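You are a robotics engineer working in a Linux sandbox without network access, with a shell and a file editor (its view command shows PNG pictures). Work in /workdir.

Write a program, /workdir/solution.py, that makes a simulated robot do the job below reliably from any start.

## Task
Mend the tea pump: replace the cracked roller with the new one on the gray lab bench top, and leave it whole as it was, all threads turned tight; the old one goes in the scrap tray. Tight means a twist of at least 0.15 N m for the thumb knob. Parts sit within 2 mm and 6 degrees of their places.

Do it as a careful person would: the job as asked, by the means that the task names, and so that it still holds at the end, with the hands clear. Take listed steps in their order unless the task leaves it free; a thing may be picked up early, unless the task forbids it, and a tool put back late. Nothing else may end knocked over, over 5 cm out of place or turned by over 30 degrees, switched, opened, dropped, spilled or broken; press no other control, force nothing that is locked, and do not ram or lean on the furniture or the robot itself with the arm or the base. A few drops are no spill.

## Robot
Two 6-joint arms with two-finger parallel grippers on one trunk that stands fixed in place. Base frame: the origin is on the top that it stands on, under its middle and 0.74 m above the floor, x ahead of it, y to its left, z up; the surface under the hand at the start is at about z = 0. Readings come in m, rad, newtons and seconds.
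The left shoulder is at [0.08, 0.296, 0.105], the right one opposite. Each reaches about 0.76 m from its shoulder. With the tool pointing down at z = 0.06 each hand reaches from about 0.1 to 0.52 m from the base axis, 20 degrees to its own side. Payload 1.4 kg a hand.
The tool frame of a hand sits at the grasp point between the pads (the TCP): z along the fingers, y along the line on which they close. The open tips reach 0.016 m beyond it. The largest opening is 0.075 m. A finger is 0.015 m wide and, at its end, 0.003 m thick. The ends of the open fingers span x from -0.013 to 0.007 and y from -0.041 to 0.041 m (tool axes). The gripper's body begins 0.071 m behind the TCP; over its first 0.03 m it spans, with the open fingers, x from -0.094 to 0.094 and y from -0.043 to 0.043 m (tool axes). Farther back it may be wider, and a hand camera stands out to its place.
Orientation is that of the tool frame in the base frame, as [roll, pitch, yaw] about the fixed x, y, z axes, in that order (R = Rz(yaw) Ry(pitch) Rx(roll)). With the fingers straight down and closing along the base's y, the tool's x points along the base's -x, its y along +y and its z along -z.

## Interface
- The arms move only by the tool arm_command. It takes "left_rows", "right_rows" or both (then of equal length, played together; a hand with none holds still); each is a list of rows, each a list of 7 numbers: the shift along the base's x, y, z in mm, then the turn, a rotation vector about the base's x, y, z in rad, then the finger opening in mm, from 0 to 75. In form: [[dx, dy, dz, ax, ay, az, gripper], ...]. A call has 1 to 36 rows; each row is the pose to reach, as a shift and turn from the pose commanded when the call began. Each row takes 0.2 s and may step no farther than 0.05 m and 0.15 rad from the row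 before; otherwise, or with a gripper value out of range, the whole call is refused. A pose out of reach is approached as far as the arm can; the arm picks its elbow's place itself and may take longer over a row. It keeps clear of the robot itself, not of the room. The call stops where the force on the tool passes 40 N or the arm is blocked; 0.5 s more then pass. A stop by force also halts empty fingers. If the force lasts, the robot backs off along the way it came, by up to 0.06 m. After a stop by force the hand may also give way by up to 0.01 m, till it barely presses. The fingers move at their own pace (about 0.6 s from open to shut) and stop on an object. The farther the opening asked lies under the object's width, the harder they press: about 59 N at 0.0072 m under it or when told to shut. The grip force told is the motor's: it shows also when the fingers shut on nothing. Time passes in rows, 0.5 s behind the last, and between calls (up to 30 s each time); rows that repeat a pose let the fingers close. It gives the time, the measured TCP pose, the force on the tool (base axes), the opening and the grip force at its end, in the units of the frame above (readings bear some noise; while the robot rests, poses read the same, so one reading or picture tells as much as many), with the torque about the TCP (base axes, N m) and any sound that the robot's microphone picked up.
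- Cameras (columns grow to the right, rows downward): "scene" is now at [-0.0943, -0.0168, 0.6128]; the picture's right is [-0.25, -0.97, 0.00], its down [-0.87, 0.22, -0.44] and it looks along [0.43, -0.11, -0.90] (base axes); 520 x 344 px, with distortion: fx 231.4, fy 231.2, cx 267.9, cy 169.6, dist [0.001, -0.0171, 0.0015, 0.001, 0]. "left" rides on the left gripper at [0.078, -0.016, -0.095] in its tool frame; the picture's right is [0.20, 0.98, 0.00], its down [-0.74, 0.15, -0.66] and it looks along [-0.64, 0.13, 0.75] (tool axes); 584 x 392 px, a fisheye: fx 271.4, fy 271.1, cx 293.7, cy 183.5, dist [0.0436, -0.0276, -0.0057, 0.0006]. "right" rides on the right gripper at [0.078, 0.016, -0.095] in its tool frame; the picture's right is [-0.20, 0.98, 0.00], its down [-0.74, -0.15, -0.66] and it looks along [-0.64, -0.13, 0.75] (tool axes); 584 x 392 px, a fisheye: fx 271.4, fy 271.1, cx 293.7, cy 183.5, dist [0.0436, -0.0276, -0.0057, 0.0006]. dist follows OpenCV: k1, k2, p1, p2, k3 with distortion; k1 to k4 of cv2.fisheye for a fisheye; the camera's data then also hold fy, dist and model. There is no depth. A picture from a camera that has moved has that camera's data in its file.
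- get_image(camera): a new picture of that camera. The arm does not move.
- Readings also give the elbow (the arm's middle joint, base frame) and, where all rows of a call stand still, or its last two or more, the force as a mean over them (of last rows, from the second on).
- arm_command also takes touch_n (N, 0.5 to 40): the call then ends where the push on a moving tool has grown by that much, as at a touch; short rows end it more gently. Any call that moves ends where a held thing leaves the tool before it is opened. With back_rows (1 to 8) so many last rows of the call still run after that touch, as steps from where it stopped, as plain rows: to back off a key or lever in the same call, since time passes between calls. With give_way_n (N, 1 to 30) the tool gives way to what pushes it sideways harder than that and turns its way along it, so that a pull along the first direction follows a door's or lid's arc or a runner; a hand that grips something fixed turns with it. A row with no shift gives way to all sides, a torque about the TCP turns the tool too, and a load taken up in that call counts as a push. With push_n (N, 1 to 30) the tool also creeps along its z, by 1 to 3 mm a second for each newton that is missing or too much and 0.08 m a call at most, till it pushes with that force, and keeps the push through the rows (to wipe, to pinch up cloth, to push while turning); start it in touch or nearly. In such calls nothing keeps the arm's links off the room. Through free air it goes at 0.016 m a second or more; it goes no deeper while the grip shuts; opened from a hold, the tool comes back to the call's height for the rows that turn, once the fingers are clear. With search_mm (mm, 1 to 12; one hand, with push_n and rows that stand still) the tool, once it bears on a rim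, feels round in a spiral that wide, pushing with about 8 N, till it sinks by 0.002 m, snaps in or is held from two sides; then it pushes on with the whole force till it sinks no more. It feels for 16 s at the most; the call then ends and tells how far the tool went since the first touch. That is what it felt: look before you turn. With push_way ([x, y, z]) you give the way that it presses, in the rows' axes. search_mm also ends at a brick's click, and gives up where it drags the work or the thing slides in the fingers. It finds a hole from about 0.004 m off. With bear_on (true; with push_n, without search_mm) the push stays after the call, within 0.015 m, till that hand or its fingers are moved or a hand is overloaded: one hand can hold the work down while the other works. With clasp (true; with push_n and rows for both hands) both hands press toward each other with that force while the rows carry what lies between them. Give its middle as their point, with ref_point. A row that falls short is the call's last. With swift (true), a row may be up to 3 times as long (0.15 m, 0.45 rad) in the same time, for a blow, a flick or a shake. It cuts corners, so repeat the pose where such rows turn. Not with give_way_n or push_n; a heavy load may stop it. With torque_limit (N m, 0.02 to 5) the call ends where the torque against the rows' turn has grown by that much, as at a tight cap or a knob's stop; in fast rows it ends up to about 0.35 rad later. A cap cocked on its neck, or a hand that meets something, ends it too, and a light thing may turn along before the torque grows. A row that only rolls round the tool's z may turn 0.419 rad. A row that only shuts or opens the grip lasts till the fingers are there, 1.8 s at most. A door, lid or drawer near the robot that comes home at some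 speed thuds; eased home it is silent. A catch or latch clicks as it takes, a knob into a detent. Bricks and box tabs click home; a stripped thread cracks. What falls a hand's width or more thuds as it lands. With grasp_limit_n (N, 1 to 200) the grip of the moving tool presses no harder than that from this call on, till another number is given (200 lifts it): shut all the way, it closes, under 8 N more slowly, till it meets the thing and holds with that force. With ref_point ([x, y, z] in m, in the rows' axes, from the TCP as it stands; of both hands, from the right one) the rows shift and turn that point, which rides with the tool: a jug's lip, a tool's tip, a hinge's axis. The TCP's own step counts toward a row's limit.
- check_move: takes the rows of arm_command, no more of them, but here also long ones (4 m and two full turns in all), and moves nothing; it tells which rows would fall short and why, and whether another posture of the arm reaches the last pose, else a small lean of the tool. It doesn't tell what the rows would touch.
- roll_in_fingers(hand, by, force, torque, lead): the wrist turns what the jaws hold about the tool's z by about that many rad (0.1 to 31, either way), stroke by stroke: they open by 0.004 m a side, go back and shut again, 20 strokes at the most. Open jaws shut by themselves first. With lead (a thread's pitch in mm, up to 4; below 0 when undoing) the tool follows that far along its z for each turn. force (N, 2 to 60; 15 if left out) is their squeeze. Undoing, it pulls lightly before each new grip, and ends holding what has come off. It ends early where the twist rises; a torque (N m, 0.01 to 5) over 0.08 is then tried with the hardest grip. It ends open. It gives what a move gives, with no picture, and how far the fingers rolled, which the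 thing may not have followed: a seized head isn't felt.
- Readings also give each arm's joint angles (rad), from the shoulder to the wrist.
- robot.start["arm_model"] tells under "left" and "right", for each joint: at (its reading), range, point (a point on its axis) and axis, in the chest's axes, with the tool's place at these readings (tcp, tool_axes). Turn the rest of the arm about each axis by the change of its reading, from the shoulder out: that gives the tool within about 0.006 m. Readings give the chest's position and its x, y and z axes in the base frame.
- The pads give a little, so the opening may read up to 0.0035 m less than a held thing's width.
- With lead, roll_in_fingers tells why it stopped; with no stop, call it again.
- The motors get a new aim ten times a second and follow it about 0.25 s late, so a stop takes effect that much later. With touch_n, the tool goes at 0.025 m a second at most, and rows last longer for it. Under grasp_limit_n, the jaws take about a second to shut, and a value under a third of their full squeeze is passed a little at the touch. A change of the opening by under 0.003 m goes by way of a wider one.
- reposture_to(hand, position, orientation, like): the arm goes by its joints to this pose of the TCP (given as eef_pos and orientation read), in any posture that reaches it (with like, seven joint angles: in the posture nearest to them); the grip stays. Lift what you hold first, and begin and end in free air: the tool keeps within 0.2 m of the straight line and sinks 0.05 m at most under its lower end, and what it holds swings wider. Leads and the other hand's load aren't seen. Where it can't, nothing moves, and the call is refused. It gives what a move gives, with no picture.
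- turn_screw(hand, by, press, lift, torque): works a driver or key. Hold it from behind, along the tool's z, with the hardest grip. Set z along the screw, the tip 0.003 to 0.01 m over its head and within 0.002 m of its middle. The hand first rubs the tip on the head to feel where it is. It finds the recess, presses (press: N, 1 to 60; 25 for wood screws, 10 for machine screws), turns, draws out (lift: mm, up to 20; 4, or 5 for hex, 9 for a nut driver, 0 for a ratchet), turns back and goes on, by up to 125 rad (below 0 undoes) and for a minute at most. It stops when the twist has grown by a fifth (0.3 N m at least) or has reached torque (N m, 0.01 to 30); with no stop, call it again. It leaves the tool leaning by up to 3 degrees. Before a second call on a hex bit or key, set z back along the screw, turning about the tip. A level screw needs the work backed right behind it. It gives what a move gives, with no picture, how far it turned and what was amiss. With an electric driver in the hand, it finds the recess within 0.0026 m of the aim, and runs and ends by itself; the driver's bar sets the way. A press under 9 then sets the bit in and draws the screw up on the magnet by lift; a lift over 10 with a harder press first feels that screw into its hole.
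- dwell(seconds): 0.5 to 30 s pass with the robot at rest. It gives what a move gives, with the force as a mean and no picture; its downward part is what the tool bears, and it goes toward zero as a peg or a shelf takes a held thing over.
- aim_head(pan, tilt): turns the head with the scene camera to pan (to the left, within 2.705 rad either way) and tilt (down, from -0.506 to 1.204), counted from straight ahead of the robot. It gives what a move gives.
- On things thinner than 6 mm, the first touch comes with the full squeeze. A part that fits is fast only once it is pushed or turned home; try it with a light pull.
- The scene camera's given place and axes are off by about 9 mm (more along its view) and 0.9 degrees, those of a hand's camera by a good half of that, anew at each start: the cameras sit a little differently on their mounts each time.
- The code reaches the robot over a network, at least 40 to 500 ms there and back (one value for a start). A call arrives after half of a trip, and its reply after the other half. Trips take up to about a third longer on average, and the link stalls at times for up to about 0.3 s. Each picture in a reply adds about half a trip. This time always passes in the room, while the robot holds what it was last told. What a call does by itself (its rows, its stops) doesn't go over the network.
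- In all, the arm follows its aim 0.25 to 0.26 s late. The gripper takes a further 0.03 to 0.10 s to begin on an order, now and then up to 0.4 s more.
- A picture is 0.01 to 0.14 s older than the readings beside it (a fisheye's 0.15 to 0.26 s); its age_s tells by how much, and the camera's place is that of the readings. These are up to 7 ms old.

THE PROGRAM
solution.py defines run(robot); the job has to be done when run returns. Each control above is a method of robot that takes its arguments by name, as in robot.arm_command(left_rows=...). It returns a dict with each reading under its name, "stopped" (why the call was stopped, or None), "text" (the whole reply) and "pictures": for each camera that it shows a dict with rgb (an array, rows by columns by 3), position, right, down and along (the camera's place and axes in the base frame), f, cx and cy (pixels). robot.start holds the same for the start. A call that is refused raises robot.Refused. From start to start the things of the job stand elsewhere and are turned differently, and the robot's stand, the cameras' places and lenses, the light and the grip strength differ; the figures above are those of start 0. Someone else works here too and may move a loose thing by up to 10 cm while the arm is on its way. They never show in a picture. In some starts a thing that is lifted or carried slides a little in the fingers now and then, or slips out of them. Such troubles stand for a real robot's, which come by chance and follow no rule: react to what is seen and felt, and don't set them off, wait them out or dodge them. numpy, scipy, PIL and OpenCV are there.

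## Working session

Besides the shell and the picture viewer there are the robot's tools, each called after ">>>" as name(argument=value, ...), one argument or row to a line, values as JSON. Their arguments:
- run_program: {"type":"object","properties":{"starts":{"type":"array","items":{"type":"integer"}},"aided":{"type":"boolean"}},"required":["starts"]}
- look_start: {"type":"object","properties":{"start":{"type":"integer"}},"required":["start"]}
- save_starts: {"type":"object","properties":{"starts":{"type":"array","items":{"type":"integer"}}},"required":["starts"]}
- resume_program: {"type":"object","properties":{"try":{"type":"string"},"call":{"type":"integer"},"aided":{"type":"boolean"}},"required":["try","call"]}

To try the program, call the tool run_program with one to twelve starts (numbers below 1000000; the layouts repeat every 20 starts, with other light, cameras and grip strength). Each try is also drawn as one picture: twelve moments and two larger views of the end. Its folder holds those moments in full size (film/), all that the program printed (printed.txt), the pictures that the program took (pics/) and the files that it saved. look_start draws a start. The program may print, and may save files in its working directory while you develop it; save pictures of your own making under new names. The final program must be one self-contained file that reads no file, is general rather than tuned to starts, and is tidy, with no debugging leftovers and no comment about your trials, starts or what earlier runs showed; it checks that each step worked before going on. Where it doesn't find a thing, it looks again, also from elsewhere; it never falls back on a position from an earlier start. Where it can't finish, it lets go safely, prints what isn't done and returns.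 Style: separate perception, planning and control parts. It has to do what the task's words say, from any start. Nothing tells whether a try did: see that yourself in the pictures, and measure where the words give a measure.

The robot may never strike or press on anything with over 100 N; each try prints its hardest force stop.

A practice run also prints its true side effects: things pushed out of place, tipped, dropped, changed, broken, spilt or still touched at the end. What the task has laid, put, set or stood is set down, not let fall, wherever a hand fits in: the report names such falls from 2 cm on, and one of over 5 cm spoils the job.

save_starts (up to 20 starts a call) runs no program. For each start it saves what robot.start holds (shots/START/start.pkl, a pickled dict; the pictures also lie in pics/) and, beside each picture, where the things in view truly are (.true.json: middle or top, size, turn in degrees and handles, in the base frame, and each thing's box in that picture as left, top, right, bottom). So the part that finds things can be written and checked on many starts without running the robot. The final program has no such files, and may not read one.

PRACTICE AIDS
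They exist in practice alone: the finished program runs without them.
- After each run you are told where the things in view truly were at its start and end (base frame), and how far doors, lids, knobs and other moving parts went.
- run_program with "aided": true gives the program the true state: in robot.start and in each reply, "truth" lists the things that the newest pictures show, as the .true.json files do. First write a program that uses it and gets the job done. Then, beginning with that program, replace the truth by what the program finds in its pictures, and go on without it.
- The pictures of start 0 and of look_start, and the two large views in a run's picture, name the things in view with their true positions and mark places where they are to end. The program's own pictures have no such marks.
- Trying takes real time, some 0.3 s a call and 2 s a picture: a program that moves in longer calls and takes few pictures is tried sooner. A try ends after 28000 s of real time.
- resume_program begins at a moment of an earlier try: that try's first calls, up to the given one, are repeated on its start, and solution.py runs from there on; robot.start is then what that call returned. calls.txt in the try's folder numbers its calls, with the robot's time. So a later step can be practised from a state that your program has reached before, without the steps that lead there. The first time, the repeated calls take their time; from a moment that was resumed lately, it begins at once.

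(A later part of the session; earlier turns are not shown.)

```bash
mkdir -p /workdir/dev; cd /workdir; cat > dev/kin.py <<'E'
import numpy as np, pickle
from scipy.spatial.transform import Rotation as Rot
from scipy.optimize import least_squares
d=pickle.load(open('/workdir/shots/0/start.pkl','rb'))
M=d['arm_model']; CH=np.array([0,0,0.105])
def fk(side,q,M=M):
    m=M[side]; R=np.eye(3); t=np.zeros(3)
    for a,p,q0,qi in zip(m['axis'],m['point'],m['at'],q):
        a=np.array(a,float); p=np.array(p,float)
        if not a.any(): continue
        r=Rot.from_rotvec(a/np.linalg.norm(a)*(qi-q0)).as_matrix()
        t=t+R@(p-r@p); R=R@r
    return R@np.array(m['tcp'])+t+CH, R@np.array(m['tool_axes']).T
DOWN=np.diag([-1.,1,-1])
def ik(side,p,R):
    m=M[side]; lo=np.array([r[0] for r in m['range']]); hi=np.array([r[1] for r in m['range']]); idx=[0,1,3,4,5,6]
    def f(x):
        q=np.zeros(7); q[idx]=x; pp,RR=fk(side,q)
        return np.r_[pp-p,0.2*Rot.from_matrix(RR@R.T).as_rotvec()]
    s=least_squares(f,np.array(m['at'])[idx],bounds=(lo[idx],hi[idx]))
    return s.x,np.linalg.norm(s.fun)
if __name__=='__main__':
    print(fk('left',d['left_joint angles']), Rot.from_euler('xyz',d['left_orientation']).as_matrix())
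    for r in [0.1,0.15,0.2,0.25,0.3,0.35,0.4,0.45,0.5,0.55]:
        row=[]
        for z in [0.01,0.08,0.12,0.14,0.15,0.16,0.18]:
            q,e=ik('left',np.array([0.06+r,0.3,z]),DOWN)
            row.append('%.2f/%4.1f'%(q[3],e*1000))
        print(r,row)
E
python3 dev/kin.py
```

```text
(array([0.38730932, 0.22126028, 0.13019835]), array([[-9.99606352e-01,  7.90541241e-05, -2.67642369e-02],
       [-1.28718188e-04,  9.99998098e-01,  5.84069259e-03],
       [ 2.67651875e-02,  5.83597433e-03, -9.99604408e-01]])) [[-9.99661936e-01  5.52731870e-04 -2.59943839e-02]
 [ 4.07208724e-04  9.99984219e-01  5.60321362e-03]
 [ 2.59970708e-02  5.59073423e-03 -9.99646385e-01]]
0.1 ['0.95/ 0.0', '1.27/ 0.0', '1.43/ 0.0', '1.50/ 0.0', '1.54/ 0.2', '1.54/ 8.2', '1.54/24.0']
0.15 ['0.86/ 0.0', '1.18/ 0.0', '1.34/ 0.0', '1.42/ 0.0', '1.46/ 0.0', '1.50/ 0.0', '1.54/ 7.9']
0.2 ['0.84/ 0.0', '1.14/ 0.0', '1.30/ 0.0', '1.38/ 0.0', '1.42/ 0.0', '1.46/ 0.0', '1.54/ 0.6']
0.25 ['0.86/ 0.0', '1.14/ 0.0', '1.30/ 0.0', '1.38/ 0.0', '1.42/ 0.0', '1.46/ 0.0', '1.54/ 0.8']
0.3 ['0.92/ 0.0', '1.18/ 0.0', '1.34/ 0.0', '1.42/ 0.0', '1.46/ 0.0', '1.50/ 0.0', '1.54/ 6.8']
0.35 ['1.00/ 0.0', '1.26/ 0.0', '1.42/ 0.0', '1.50/ 0.0', '1.54/ 1.3', '1.54/ 6.5', '1.54/17.3']
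0.4 ['1.13/ 0.0', '1.39/ 0.0', '1.54/ 3.5', '1.54/12.5', '1.54/17.2', '1.54/21.9', '1.54/31.5']
0.45 ['1.34/ 0.0', '1.54/ 9.5', '1.54/24.2', '1.54/32.2', '1.54/36.4', '1.54/40.6', '1.54/49.3']
0.5 ['1.54/18.4', '1.54/35.5', '1.54/48.3', '1.54/55.3', '1.54/59.0', '1.54/62.8', '1.54/70.7']
0.55 ['1.42/49.8', '1.49/65.0', '1.52/76.1', '1.53/82.3', '1.53/85.6', '1.54/89.0', '1.54/96.0']
```

```bash
cd /workdir; cat > solution.py <<'E'
import numpy as np, os, sys, pickle, time
from scipy.spatial.transform import Rotation as Rot
DOWN=np.diag([-1.,1,-1])
def run(robot):
    print(os.getcwd(), [a for a in dir(robot) if not a.startswith('_')])
    S={'r':robot.start}; log=[]
    def pose(s): return np.array(S['r'][s+'_eef_pos']),Rot.from_euler('xyz',S['r'][s+'_orientation']).as_matrix()
    def go(s,p,R,g=75):
        p0,R0=pose(s); d=np.array(p)-p0; w=Rot.from_matrix(R@R0.T).as_rotvec()
        n=int(max(2,np.ceil(np.linalg.norm(d)/0.03),np.ceil(np.linalg.norm(w)/0.12)))
        rows=[[*(d*1000*k/n),*(w*k/n),g] for k in range(1,n+1)]; rows+= [rows[-1]]*2
        S['r']=robot.arm_command(**{s+'_rows':rows}); log.append(S['r'])
        p1,R1=pose(s)
        print('go',s,np.round(p,4),'err',np.round((p1-p)*1000,1),np.round(np.degrees(Rot.from_matrix(R1@R.T).as_rotvec()),2),S['r']['stopped'],list(S['r']['pictures']))
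    def ori(yaw,lean=0): return Rot.from_euler('z',yaw,degrees=True).as_matrix()@Rot.from_euler('y',-lean,degrees=True).as_matrix()@DOWN
    def pic(c):
        r=robot.get_image(camera=c); log.append(r); return r
    go('right',[0.28,-0.28,0.17],ori(0))
    print(S['r']['text']); print(S['r'].keys())
    r=pic('right'); print(r['text']); print(r.keys())
    go('left',[0.25,0.22,0.17],ori(0))
    go('left',[0.33,0.12,0.2],ori(0,30)); pic('left')
    go('left',[0.33,0.0,0.22],ori(0,35)); pic('left')
    go('left',[0.25,0.22,0.17],ori(0))
    go('right',[0.285,-0.075,0.16],ori(0)); pic('right')
    go('right',[0.285,-0.075,0.16],ori(45)); pic('right')
    go('right',[0.285,-0.075,0.16],ori(90)); pic('right')
    go('right',[0.2,-0.075,0.16],ori(0)); pic('right')
    go('right',[0.19,-0.075,0.09],ori(0)); pic('right')
    go('right',[0.19,-0.075,0.09],ori(0,25)); pic('right')
    go('right',[0.18,-0.075,0.04],ori(0,0)); pic('right')
    pic('scene')
    pickle.dump(log,open('log.pkl','wb'))
E
```

```text
(no output)
```

>>> run_program(
  starts=[0],
  aided=true,
)

```text
start 0: the program ran to its end; ended at 32 s after 23 calls; force stops 0; side effects: pump bridge is still touched; picture: runs/003_start0/film.png
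truly, at the start (base frame, m): roller middle [0.278, 0.053, 0.012], turned 44.0 degrees; rotor disc middle [0.285, -0.075, 0.093], turned -90.0 degrees; bearing bridge middle [0.285, -0.075, 0.112], turned -90.0 degrees; thumb knob middle [0.285, -0.019, 0.123], turned -90.0 degrees; thumb knob middle [0.285, -0.131, 0.123], turned -90.0 degrees; cracked roller middle [0.266, -0.075, 0.077], turned -90.0 degrees; scrap tray top [0.22, -0.221, 0.004], turned -118.0 degrees; sample cup middle [0.435, -0.383, 0.049], turned -90.0 degrees; cup lid middle [0.33, -0.377, 0.007], turned -90.0 degrees; sample cup middle [0.435, -0.458, 0.049], turned -90.0 degrees; leaflet middle [0.478, 0.043, 0.133], turned -91.0 degrees; cup lid middle [0.243, -0.377, 0.007], turned -90.0 degrees; scrap tray middle [0.22, -0.221, 0.013], turned -118.0 degrees; sample cup middle [0.435, -0.533, 0.049], turned -90.0 degrees; sample cup middle [0.435, -0.608, 0.049], turned -90.0 degrees; tasting board middle [0.285, -0.595, 0.016], turned -90.0 degrees
truly, at the end (base frame, m): roller middle [0.278, 0.053, 0.012], turned 44.0 degrees; roller middle [0.294, -0.091, 0.077], turned -90.0 degrees; roller middle [0.294, -0.059, 0.077], turned -90.0 degrees; rotor disc middle [0.285, -0.075, 0.093], turned -90.0 degrees; bearing bridge middle [0.285, -0.075, 0.112], turned -90.0 degrees; shaft collar middle [0.285, -0.075, 0.102], turned -90.0 degrees; thumb knob middle [0.285, -0.019, 0.123], turned -90.0 degrees; thumb knob middle [0.285, -0.131, 0.123], turned -90.0 degrees; cracked roller middle [0.266, -0.075, 0.077], turned -90.0 degrees; scrap tray top [0.22, -0.221, 0.004], turned -118.0 degrees; scrap tray middle [0.22, -0.221, 0.013], turned -118.0 degrees; leaflet middle [0.478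, 0.043, 0.133], turned -91.0 degrees; cup lid middle [0.243, -0.377, 0.007], turned -90.0 degrees; cup lid middle [0.33, -0.377, 0.007], turned -90.0 degrees; sample cup middle [0.435, -0.383, 0.049], turned -90.0 degrees
/workdir/runs/003_start0 ['Refused', 'start']
go right [ 0.28 -0.28  0.17] err [1.6 0.2 0.2] [ 0.09 -0.29  0.32] None []
time_s: 2.1
left_eef_pos: [0.3874, 0.2213, 0.1302]
left_orientation: [3.136, -0.026, -3.142]
left_contact_force: [0.0, 0.1, -0.2]
left_mean force: [-0.06, 0.1, -0.37]
left_wrist_torque: [-0.01, 0.02, 0.01]
left_gripper_width: 0.075
left_finger_force: 0.1
left_joint angles: [0.209, 0.452, 0.0, 1.253, 1.464, 1.571, 0.209]
left_elbow: [0.1929, 0.2721, 0.342]
right_eef_pos: [0.2816, -0.2798, 0.1702]
right_orientation: [3.14, 0.005, -3.136]
right_contact_force: [0.4, -0.9, 0.1]
right_mean force: [1.75, -0.06, 1.57]
right_wrist_torque: [0.04, -0.01, 0.02]
right_gripper_width: 0.075
right_finger_force: 0.0
right_joint angles: [0.077, -0.014, 0.0, 1.658, 1.492, 1.569, 0.072]
right_elbow: [0.076, -0.299, 0.3689]
right joints allow a turn about the tool's z of: [2.094, -2.269]
chest position: [0.0001, 0.0, 0.105]
chest axes: [[1.0, 0.0, 0.0], [0.0, 1.0, 0.0], [0.0, 0.0, 1.0]]
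head pan, tilt: [-0.25, 1.114]
dict_keys(['stopped', 'text', 'time_s', 'left_eef_pos', 'left_orientation', 'left_contact_force', 'left_mean force', 'left_wrist_torque', 'left_gripper_width', 'left_finger_force', 'left_joint angles', 'left_elbow', 'right_eef_pos', 'right_orientation', 'right_contact_force', 'right_mean force', 'right_wrist_torque', 'right_gripper_width', 'right_finger_force', 'right_joint angles', 'right_elbow', "right joints allow a turn about the tool's z of", 'chest position', 'chest axes', 'head pan, tilt', 'truth', 'pictures'])
taken
dict_keys(['stopped', 'text', 'taken', 'truth', 'pictures'])
go left [0.25 0.22 0.17] err [ 1.9 -2.1  0.1] [-0.21 -0.    0.09] None []
go left [0.33 0.12 0.2 ] err [-1.7  2.5 -0.6] [ 0.18  0.38 -0.22] None []
go left [0.33 0.   0.22] err [ 0.5 -1.  -0.1] [-0.36 -0.24  0.13] None []
go left [0.25 0.22 0.17] err [ 2.5 -1.2 -0.2] [ 0.89 -0.4   0.21] None []
go right [ 0.285 -0.075  0.16 ] err [-1.8 -0.7  0.5] [ 0.61 -0.06 -0.09] None []
go right [ 0.285 -0.075  0.16 ] err [0.3 0.2 0.2] [-0.43 -0.26 -0.73] None []
go right [ 0.285 -0.075  0.16 ] err [ 1.2 -0.1 -1.7] [-0.52 -0.09  0.22] None []
go right [ 0.2   -0.075  0.16 ] err [0.6 0.5 0.8] [-0.38 -0.29  0.32] None []
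go right [ 0.19  -0.075  0.09 ] err [-0.8 -1.7 -0.1] [-0.09 -0.4  -0.03] None []
go right [ 0.19  -0.075  0.09 ] err [-0.8  1.   0.2] [0.08 0.48 0.42] None []
go right [ 0.18  -0.075  0.04 ] err [-1.7  0.4 17.2] [ 0.6  -2.69 -0.36] None []
```

```bash
cd /workdir; ls runs/003_start0 runs/003_start0/*/; cat runs/003_start0/calls.txt | cut -c1-200; cat > dev/mont.py <<'E'
import sys
from PIL import Image, ImageDraw
def mont(files,out,cols=3,scale=1.0,crop=None):
    ims=[]
    for f in files:
        im=Image.open(f).convert('RGB')
        if crop: im=im.crop(crop)
        im=im.resize((int(im.width*scale),int(im.height*scale)),Image.LANCZOS)
        ImageDraw.Draw(im).text((4,4),f.split('/')[-1],fill=(255,0,255)); ims.append(im)
    w=max(i.width for i in ims);h=max(i.height for i in ims)
    W=Image.new('RGB',(w*cols,h*((len(ims)+cols-1)//cols)))
    for k,i in enumerate(ims): W.paste(i,((k%cols)*w,(k//cols)*h))
    W.save(out)
if __name__=='__main__':
    a=sys.argv[1:]; crop=None
    if a[0].count(',')==3: crop=tuple(map(int,a.pop(0).split(',')))
    mont(a[3:],a[0],int(a[1]),float(a[2]),crop)
E
python3 dev/mont.py v/a.png 3 1.1 runs/003_start0/pics/*.png
```

```text
runs/003_start0:
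calls.txt
film
film.png
log.pkl
pics
printed.txt
solution.py

runs/003_start0/film/:
00_0s.png
01_7s.png
02_7s.png
03_12s.png
04_17s.png
05_17s.png
06_24s.png
07_24s.png
08_31s.png
09_31s.png
10_31s.png
11_32s.png

runs/003_start0/pics/:
000_left.json
000_left.png
000_right.json
000_right.png
000_scene.json
000_scene.png
002_right.json
002_right.png
006_left.json
006_left.png
008_left.json
008_left.png
012_right.json
012_right.png
015_right.json
015_right.png
017_right.json
017_right.png
020_right.json
020_right.png
022_right.json
022_right.png
024_right.json
024_right.png
027_right.json
027_right.png
028_scene.json
028_scene.png
1 2.1 s arm_command
2 2.2 s get_image
3 4.5 s arm_command
4 6.6 s arm_command
5 6.8 s get_image
6 9.0 s arm_command
7 9.2 s get_image
8 12.2 s arm_command
9 14.7 s arm_command
10 14.8 s get_image
11 17.5 s arm_command
12 17.7 s get_image
13 20.3 s arm_command
14 20.5 s get_image
15 24.5 s arm_command
16 24.7 s get_image
17 26.5 s arm_command
18 26.8 s get_image
19 28.8 s arm_command
20 29.0 s get_image
21 31.0 s arm_command
22 31.2 s get_image
23 31.5 s get_image
```

View /workdir/v/a.png

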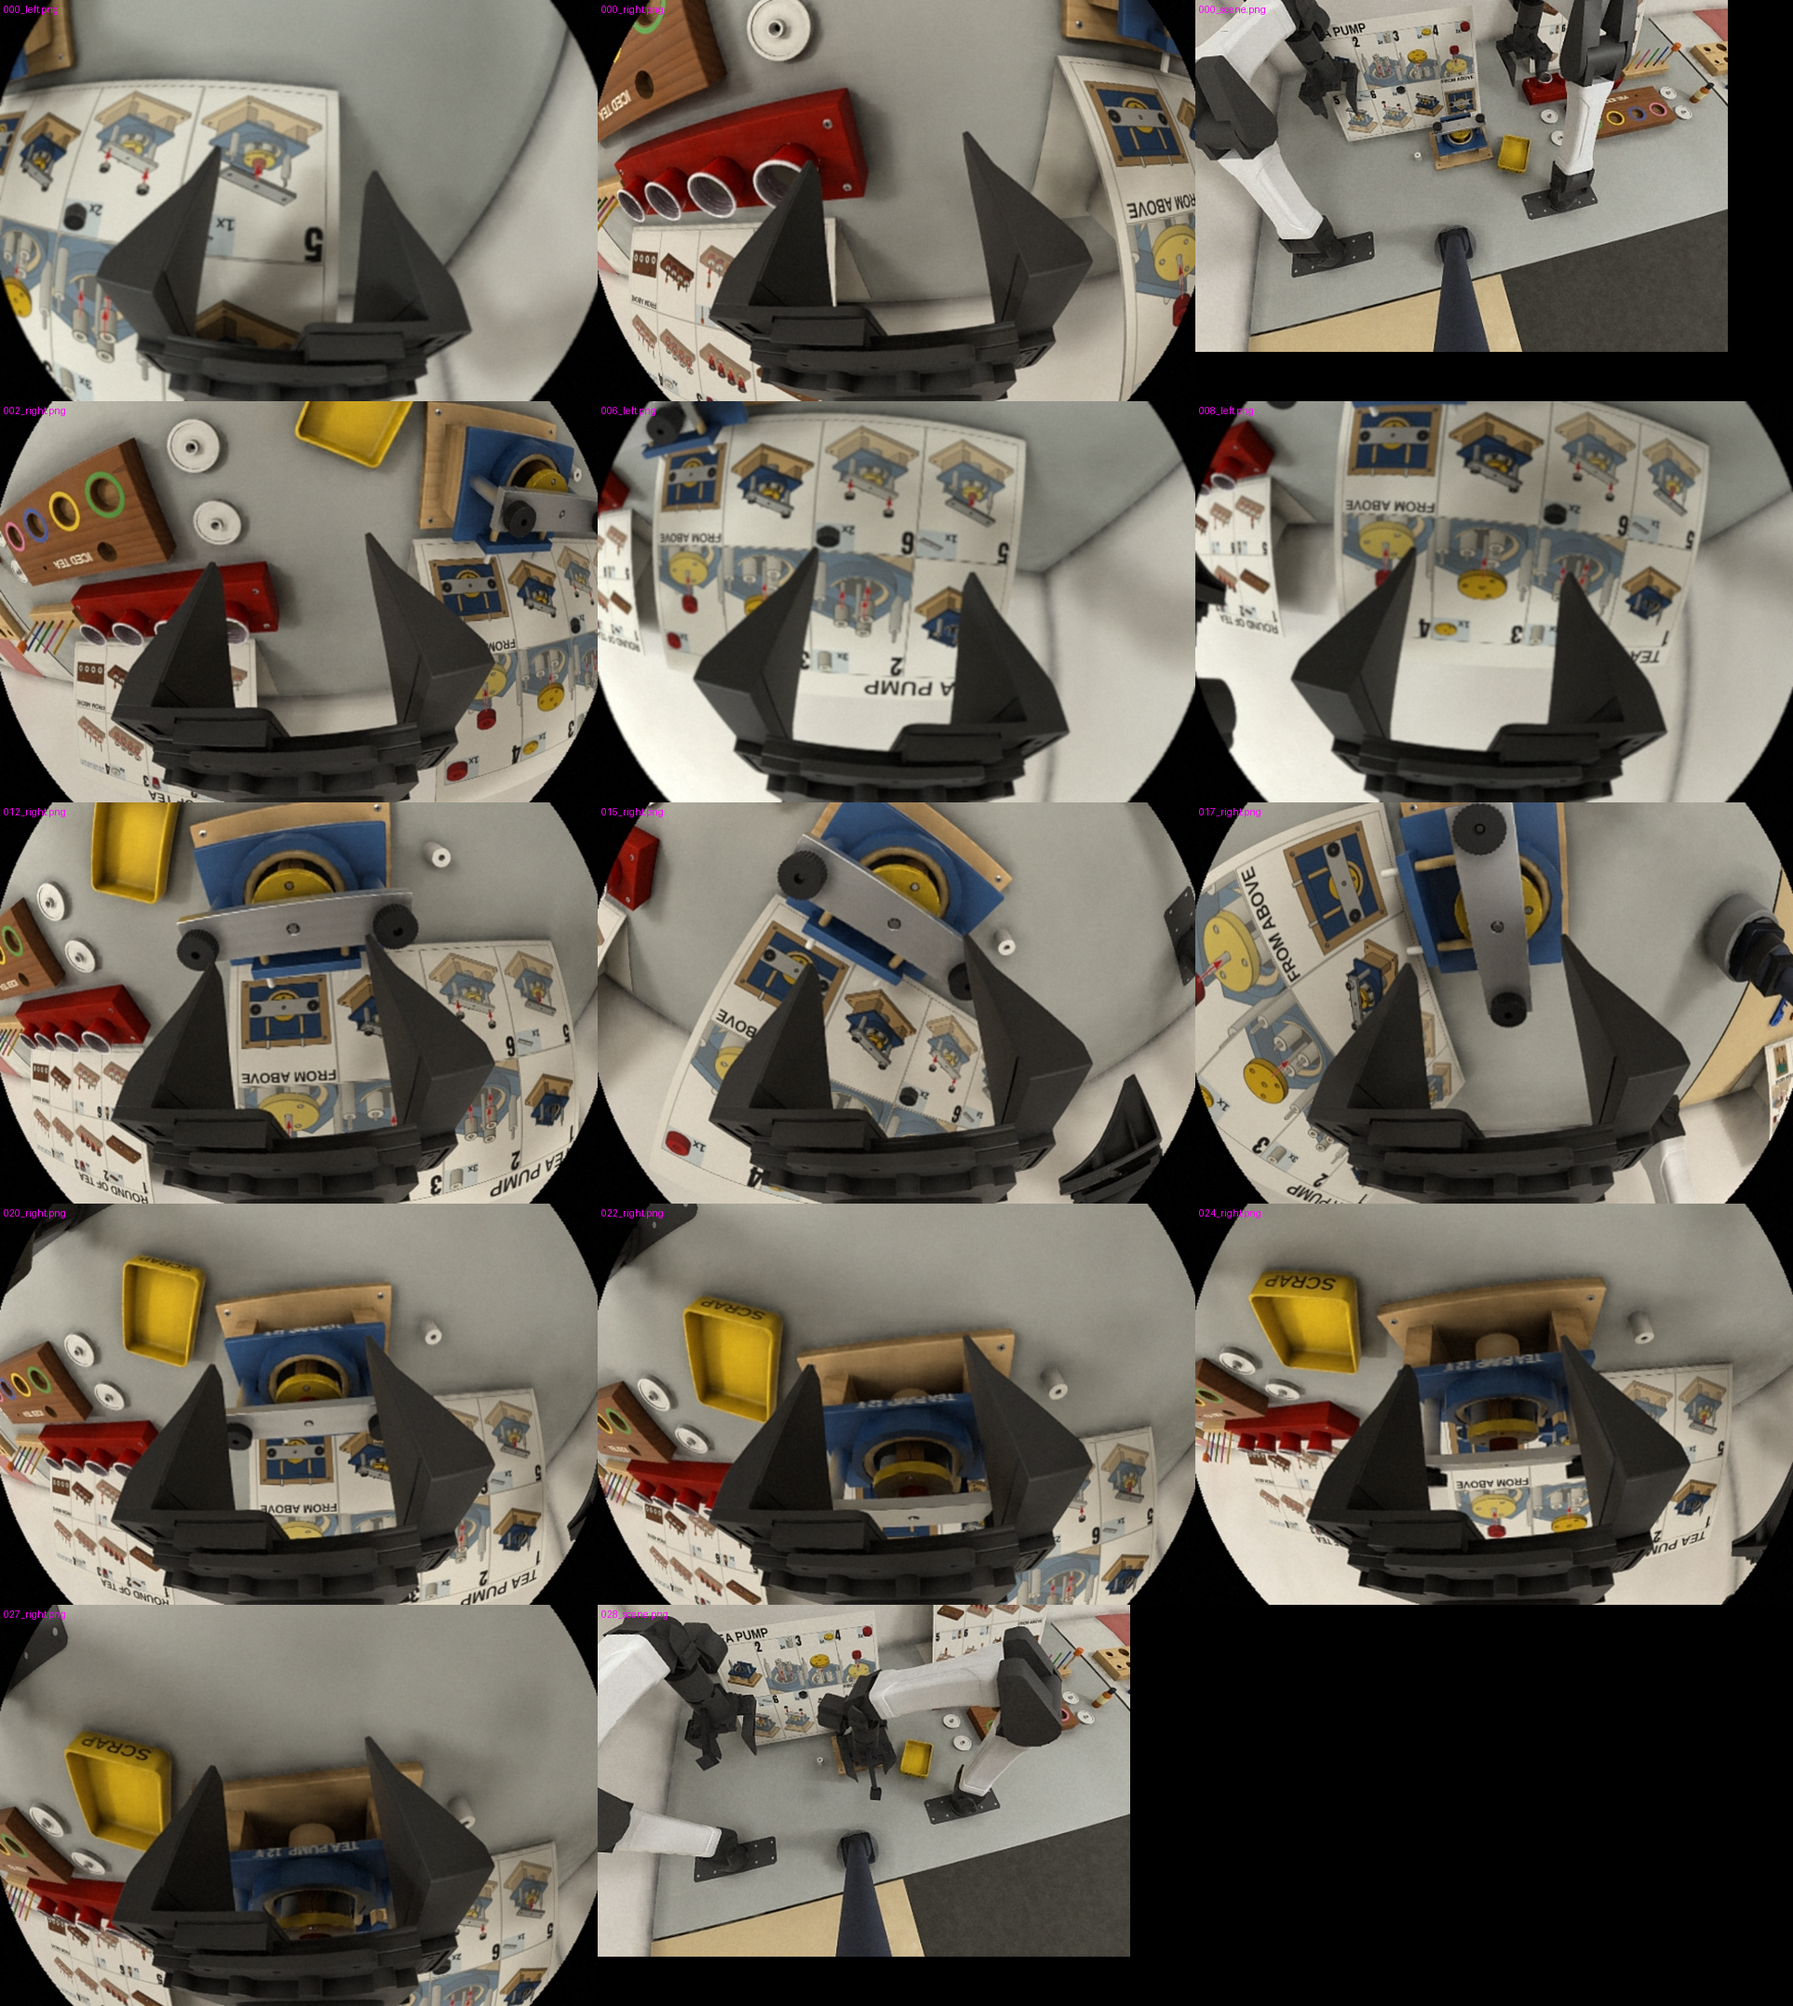

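View /workdir/runs/003_start0/film.png

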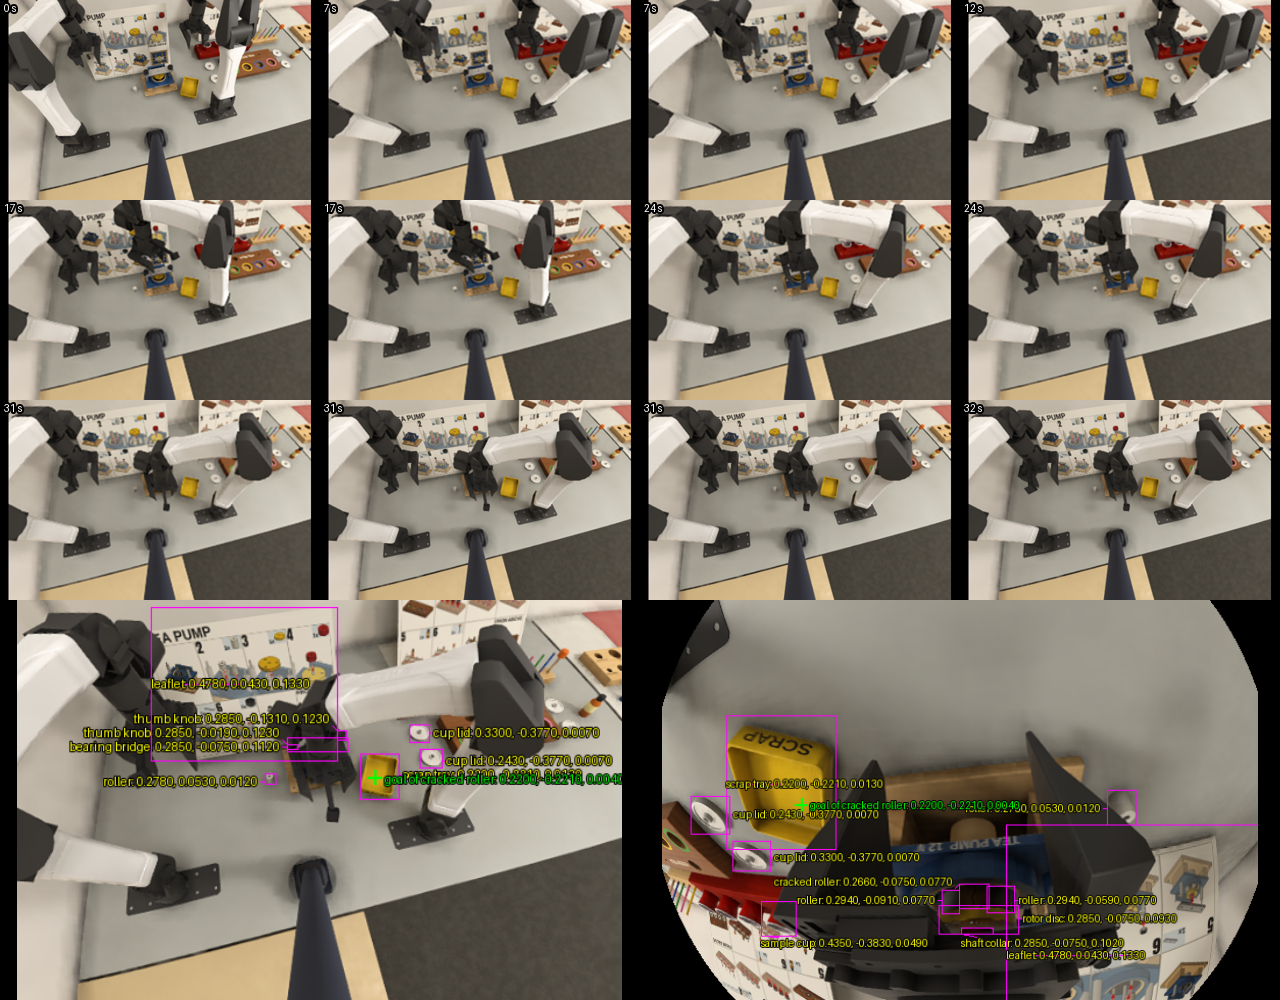

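```bash
cd /workdir; python3 dev/mont.py 160,0,430,200 v/a.png 2 3.5 runs/003_start0/pics/01[257]_right.png;  python3 dev/mont.py 200,130,420,330 v/b.png 3 3 runs/003_start0/pics/02[024]_right.png; python3 -c "
import pickle
L=pickle.load(open('runs/003_start0/log.pkl','rb'))
th={}
for r in L:
    for t in r['truth']: th[(t['name'],str(t.get('centre')))]=t
for t in th.values(): 
    if 'cup' not in t['name']: print(t)
print(L[-3]['text'])
"
```

```text
{'name': 'roller', 'centre': [0.278, 0.053, 0.012], 'size': [0.018, 0.017, 0.024], 'yaw': 44.0, 'tilt': 0, 'foot_top_z': [0.0, 0.024]}
{'name': 'rotor disc', 'centre': [0.285, -0.075, 0.093], 'size': [0.054, 0.053, 0.008], 'yaw': -90.0, 'tilt': 0, 'foot_top_z': [0.089, 0.097]}
{'name': 'bearing bridge', 'centre': [0.285, -0.075, 0.112], 'size': [0.136, 0.032, 0.008], 'yaw': -90.0, 'tilt': 0, 'foot_top_z': [0.108, 0.116]}
{'name': 'thumb knob', 'centre': [0.285, -0.019, 0.123], 'size': [0.024, 0.024, 0.014], 'yaw': -90.0, 'tilt': 0, 'foot_top_z': [0.116, 0.13]}
{'name': 'thumb knob', 'centre': [0.285, -0.131, 0.123], 'size': [0.024, 0.024, 0.014], 'yaw': -90.0, 'tilt': 0, 'foot_top_z': [0.116, 0.13]}
{'name': 'cracked roller', 'centre': [0.266, -0.075, 0.077], 'size': [0.018, 0.017, 0.024], 'yaw': -90.0, 'tilt': 0, 'foot_top_z': [0.065, 0.089]}
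{'name': 'scrap tray', 'top': [0.22, -0.221, 0.004], 'size': [0.072, 0.102], 'yaw': -118.0}
{'name': 'scrap tray', 'centre': [0.22, -0.221, 0.013], 'size': [0.08, 0.11, 0.025], 'yaw': -118.0, 'tilt': 0, 'foot_top_z': [0.0, 0.025]}
{'name': 'leaflet', 'centre': [0.478, 0.043, 0.133], 'size': [0.42, 0.193, 0.265], 'yaw': -91.0, 'tilt': 0, 'foot_top_z': [0.0, 0.265]}
{'name': 'tasting board', 'centre': [0.285, -0.595, 0.016], 'size': [0.31, 0.14, 0.032], 'yaw': -90.0, 'tilt': 0, 'foot_top_z': [0.0, 0.032]}
{'name': 'roller', 'centre': [0.294, -0.059, 0.077], 'size': [0.018, 0.017, 0.024], 'yaw': -90.0, 'tilt': 0, 'foot_top_z': [0.065, 0.089]}
{'name': 'shaft collar', 'centre': [0.285, -0.075, 0.102], 'size': [0.022, 0.021, 0.01], 'yaw': -90.0, 'tilt': 0, 'foot_top_z': [0.097, 0.108]}
{'name': 'roller', 'centre': [0.294, -0.091, 0.077], 'size': [0.018, 0.017, 0.024], 'yaw': -90.0, 'tilt': 0, 'foot_top_z': [0.065, 0.089]}
time_s: 31.0
left_eef_pos: [0.2522, 0.219, 0.1697]
left_orientation: [3.126, 0.005, -3.138]
left_contact_force: [0.3, -0.2, 0.4]
left_mean force: [0.68, -0.43, 0.47]
left_wrist_torque: [0.02, -0.03, 0.02]
left_gripper_width: 0.075
left_finger_force: 0.0
left_joint angles: [0.34, -0.073, 0.0, 1.717, 1.497, 1.587, 0.344]
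left_elbow: [0.0609, 0.3002, 0.368]
right_eef_pos: [0.1783, -0.0746, 0.0572]
right_orientation: [3.131, 0.047, 3.135]
right_contact_force: [-10.0, 1.0, 14.0]
right_mean force: [-10.03, 0.26, 13.08]
right_wrist_torque: [-0.87, -1.83, -0.26]
right_gripper_width: 0.0748
right_finger_force: 0.1
right_joint angles: [0.965, 0.024, 0.0, 2.065, 1.018, 1.604, 0.972]
right_elbow: [0.0749, -0.2779, 0.369]
right joints allow a turn about the tool's z of: [1.047, -3.142]
chest position: [0.0001, 0.0, 0.105]
chest axes: [[1.0, 0.0, 0.0001], [0.0, 1.0, -0.0001], [-0.0001, 0.0001, 1.0]]
head pan, tilt: [-0.25, 1.114]
```

View /workdir/v/a.png

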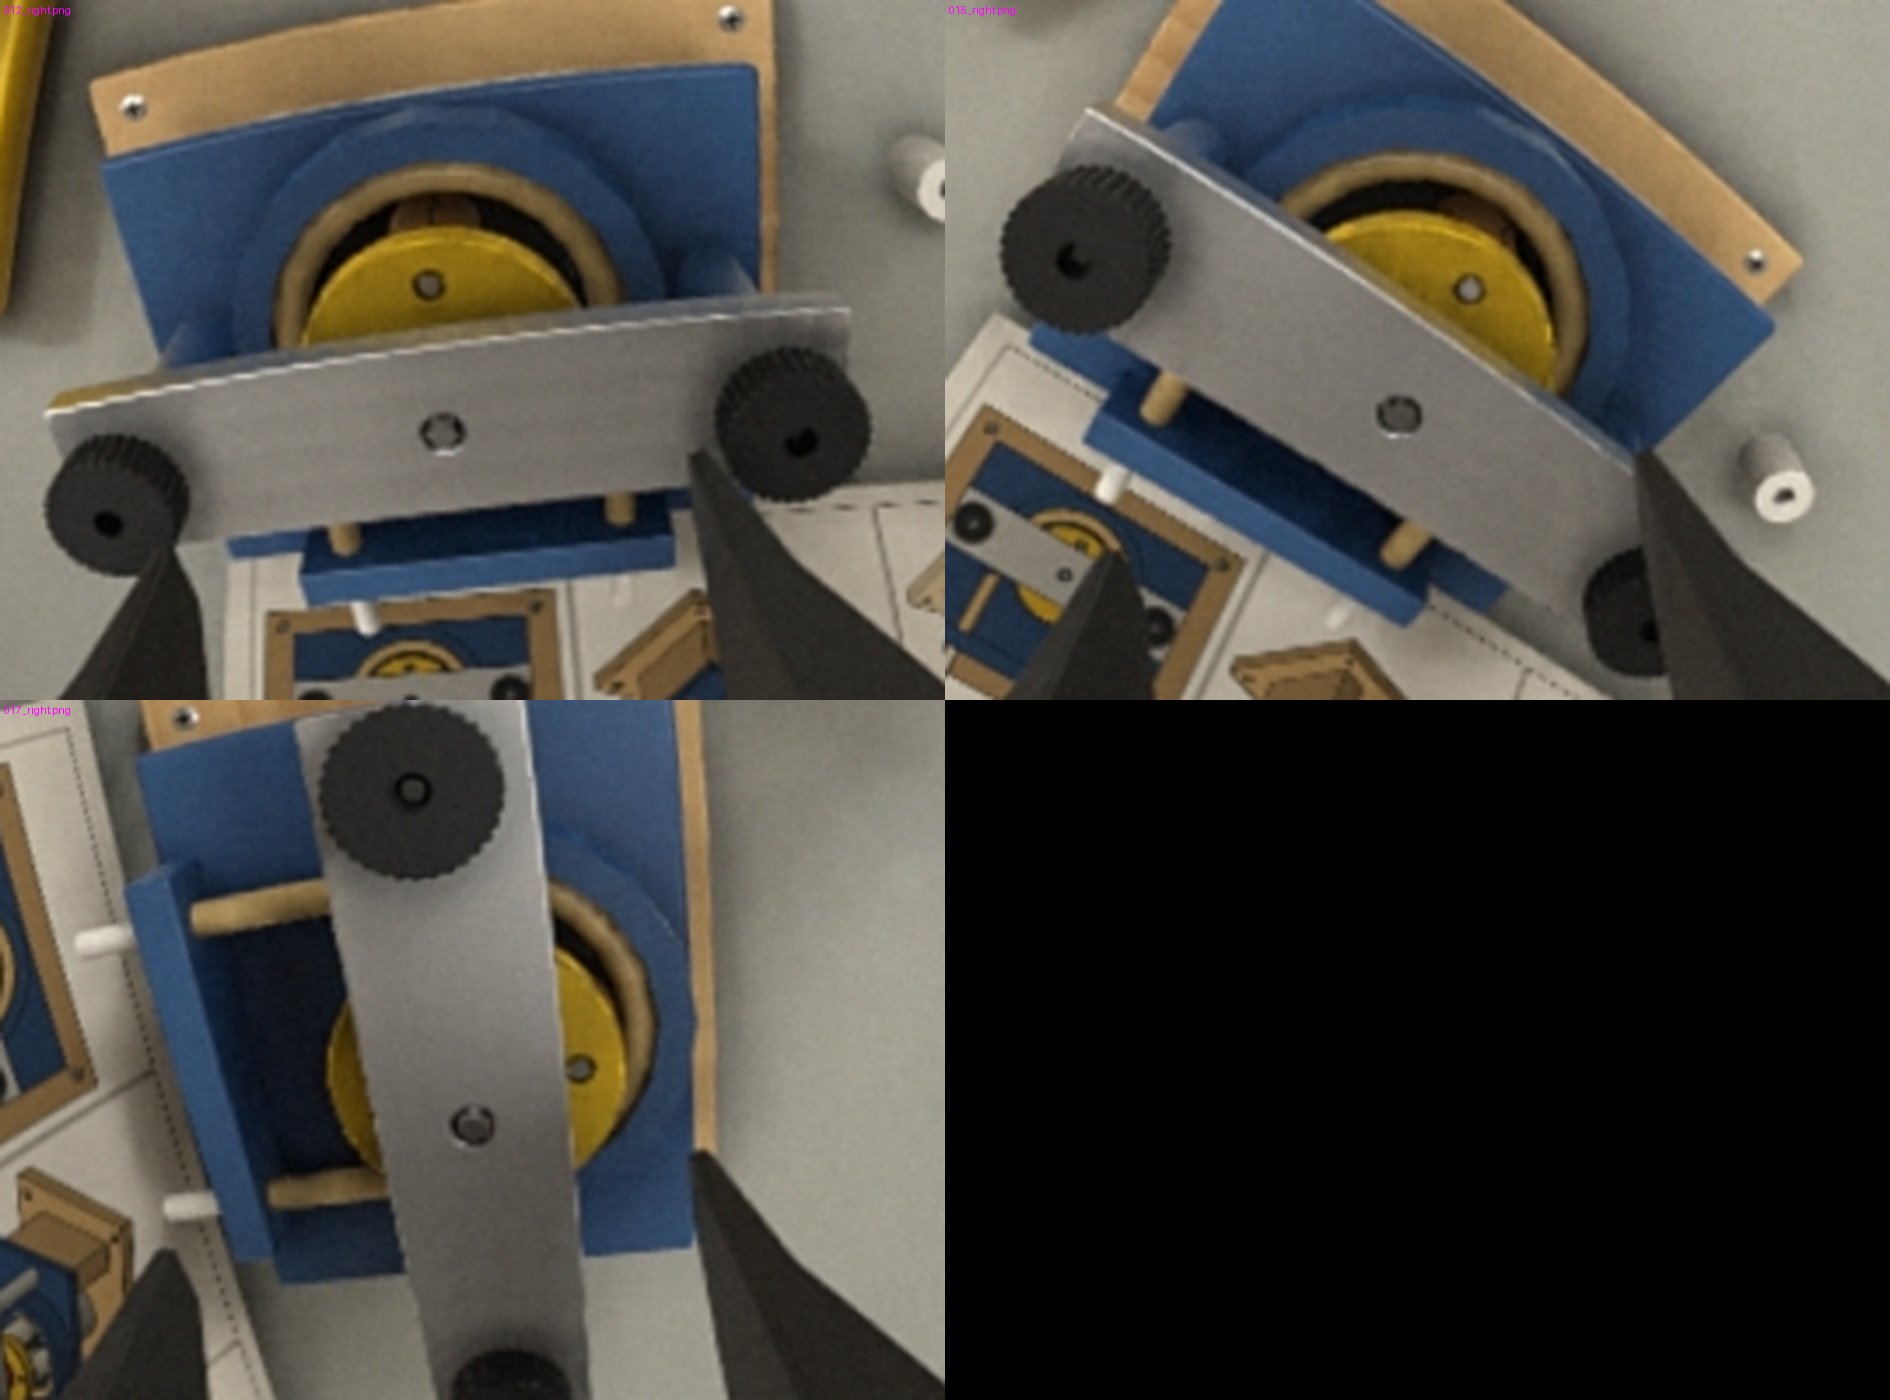

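View /workdir/v/b.png

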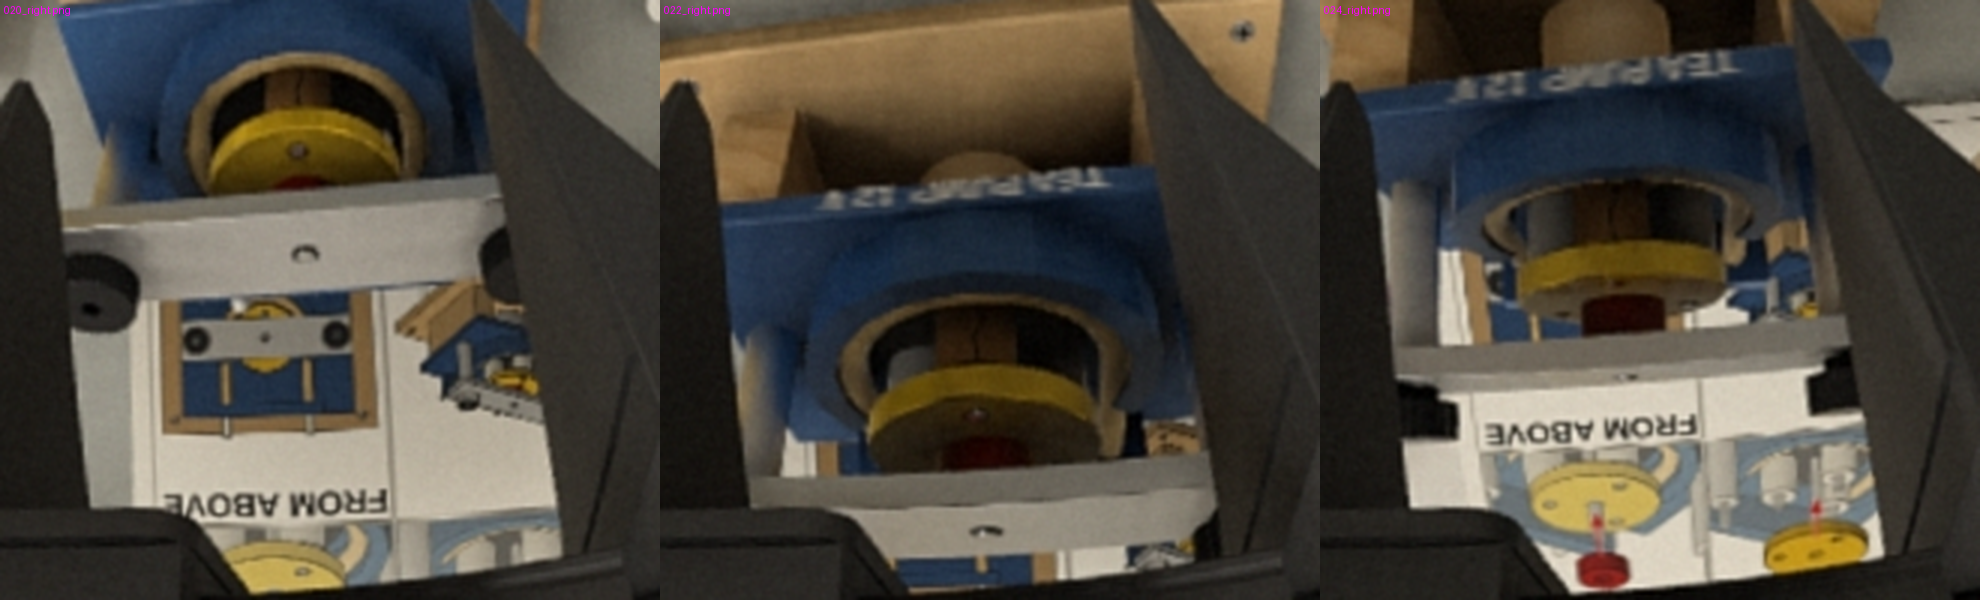

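```bash
cd /workdir; cat > dev/ex.py <<'E'
import numpy as np, os, sys, pickle, time
from scipy.spatial.transform import Rotation as Rot
import kin
DOWN=np.diag([-1.,1,-1])
def ori(yaw,lean=0,side=0): return Rot.from_euler('ZYX',[yaw,-lean,side],degrees=True).as_matrix()@DOWN
class X:
    def __init__(s,robot): s.robot=robot; s.r=robot.start; s.log=[('start',robot.start)]; s.g={'left':75,'right':75}
    def pose(s,a): return np.array(s.r[a+'_eef_pos']),Rot.from_euler('xyz',s.r[a+'_orientation']).as_matrix()
    def rows(s,a,rows,**k):
        s.r=s.robot.arm_command(**{a+'_rows':[list(map(float,r)) for r in rows]},**k); s.log.append(('move',a,rows,k,s.r)); return s.r
    def go(s,a,p,R,g=None,**k):
        if g is not None: s.g[a]=g
        p0,R0=s.pose(a); d=np.array(p)-p0; w=Rot.from_matrix(R@R0.T).as_rotvec()
        n=int(max(2,np.ceil(np.linalg.norm(d)/0.03),np.ceil(np.linalg.norm(w)/0.12)))
        rows=[[*(d*1000*i/n),*(w*i/n),s.g[a]] for i in range(1,n+1)]; rows+= [rows[-1]]*2
        s.rows(a,rows,**k)
        p1,R1=s.pose(a)
        print('go',a,np.round(p,4),'err',np.round((p1-p)*1000,1),np.round(np.degrees(Rot.from_matrix(R1@R.T).as_rotvec()),2),s.r['stopped'],s.r[a+'_contact_force'])
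    def pic(s,c):
        r=s.robot.get_image(camera=c); s.log.append(('pic',c,r,s.r)); return r
    def save(s): pickle.dump(s.log,open('log.pkl','wb'))
E
cat > solution.py <<'E'
import sys; sys.path.insert(0,'/workdir/dev')
from ex import *
def run(robot):
    x=X(robot); t0=time.time()
    rng=np.random.default_rng(0)
    P=[t for t in robot.start['truth'] if t['name']=='bearing bridge'][0]['centre']
    x.go('right',[0.24,-0.3,0.17],ori(0)); x.go('left',[0.24,0.3,0.17],ori(0))
    for a,sg in (('right',-1),('left',1)):
        x.go(a,[0.17,sg*0.17,0.17],ori(-sg*45))
        x.go(a,[0.12,sg*0.14,0.1],ori(-sg*110))
        for g in (75,54,32,20,0):
            x.rows(a,[[0]*6+[g]]*4); x.pic(a)
        x.go(a,[0.17,sg*0.17,0.17],ori(-sg*45))
        n=0
        while n<22:
            p=np.array([P[0]+rng.uniform(-0.09,0.02),P[1]+sg*rng.uniform(-0.04,0.1),rng.uniform(0.16,0.19)])
            R=ori(-sg*rng.uniform(-30,110),rng.uniform(-5,15),rng.uniform(-12,12))
            q,e=kin.ik(a,p,R)
            if e>1e-4 or q[3]>1.5: continue
            x.go(a,p,R); x.pic(a); n+=1
        x.go(a,[0.24,sg*0.3,0.17],ori(0))
    print(time.time()-t0)
    a='left'
    x.go(a,[0.33,0.25,0.09],ori(0))
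    for j in (0,1,3,4,5,6):
        for st in [1]*7+[-1]*10+[1]*3:
            q=np.array(x.r[a+'_joint angles']); p0,R0=kin.fk(a,q); q[j]+=st*(0.002 if j<4 else 0.004); p1,R1=kin.fk(a,q)
            x.rows(a,[[*((p1-p0)*1000),*Rot.from_matrix(R1@R0.T).as_rotvec(),75]])
            print(j,st,x.r[a+'_joint angles'],x.r[a+'_eef_pos'],x.r[a+'_contact_force'])
    print(time.time()-t0)
    x.save()
E
```

```text
(no output)
```

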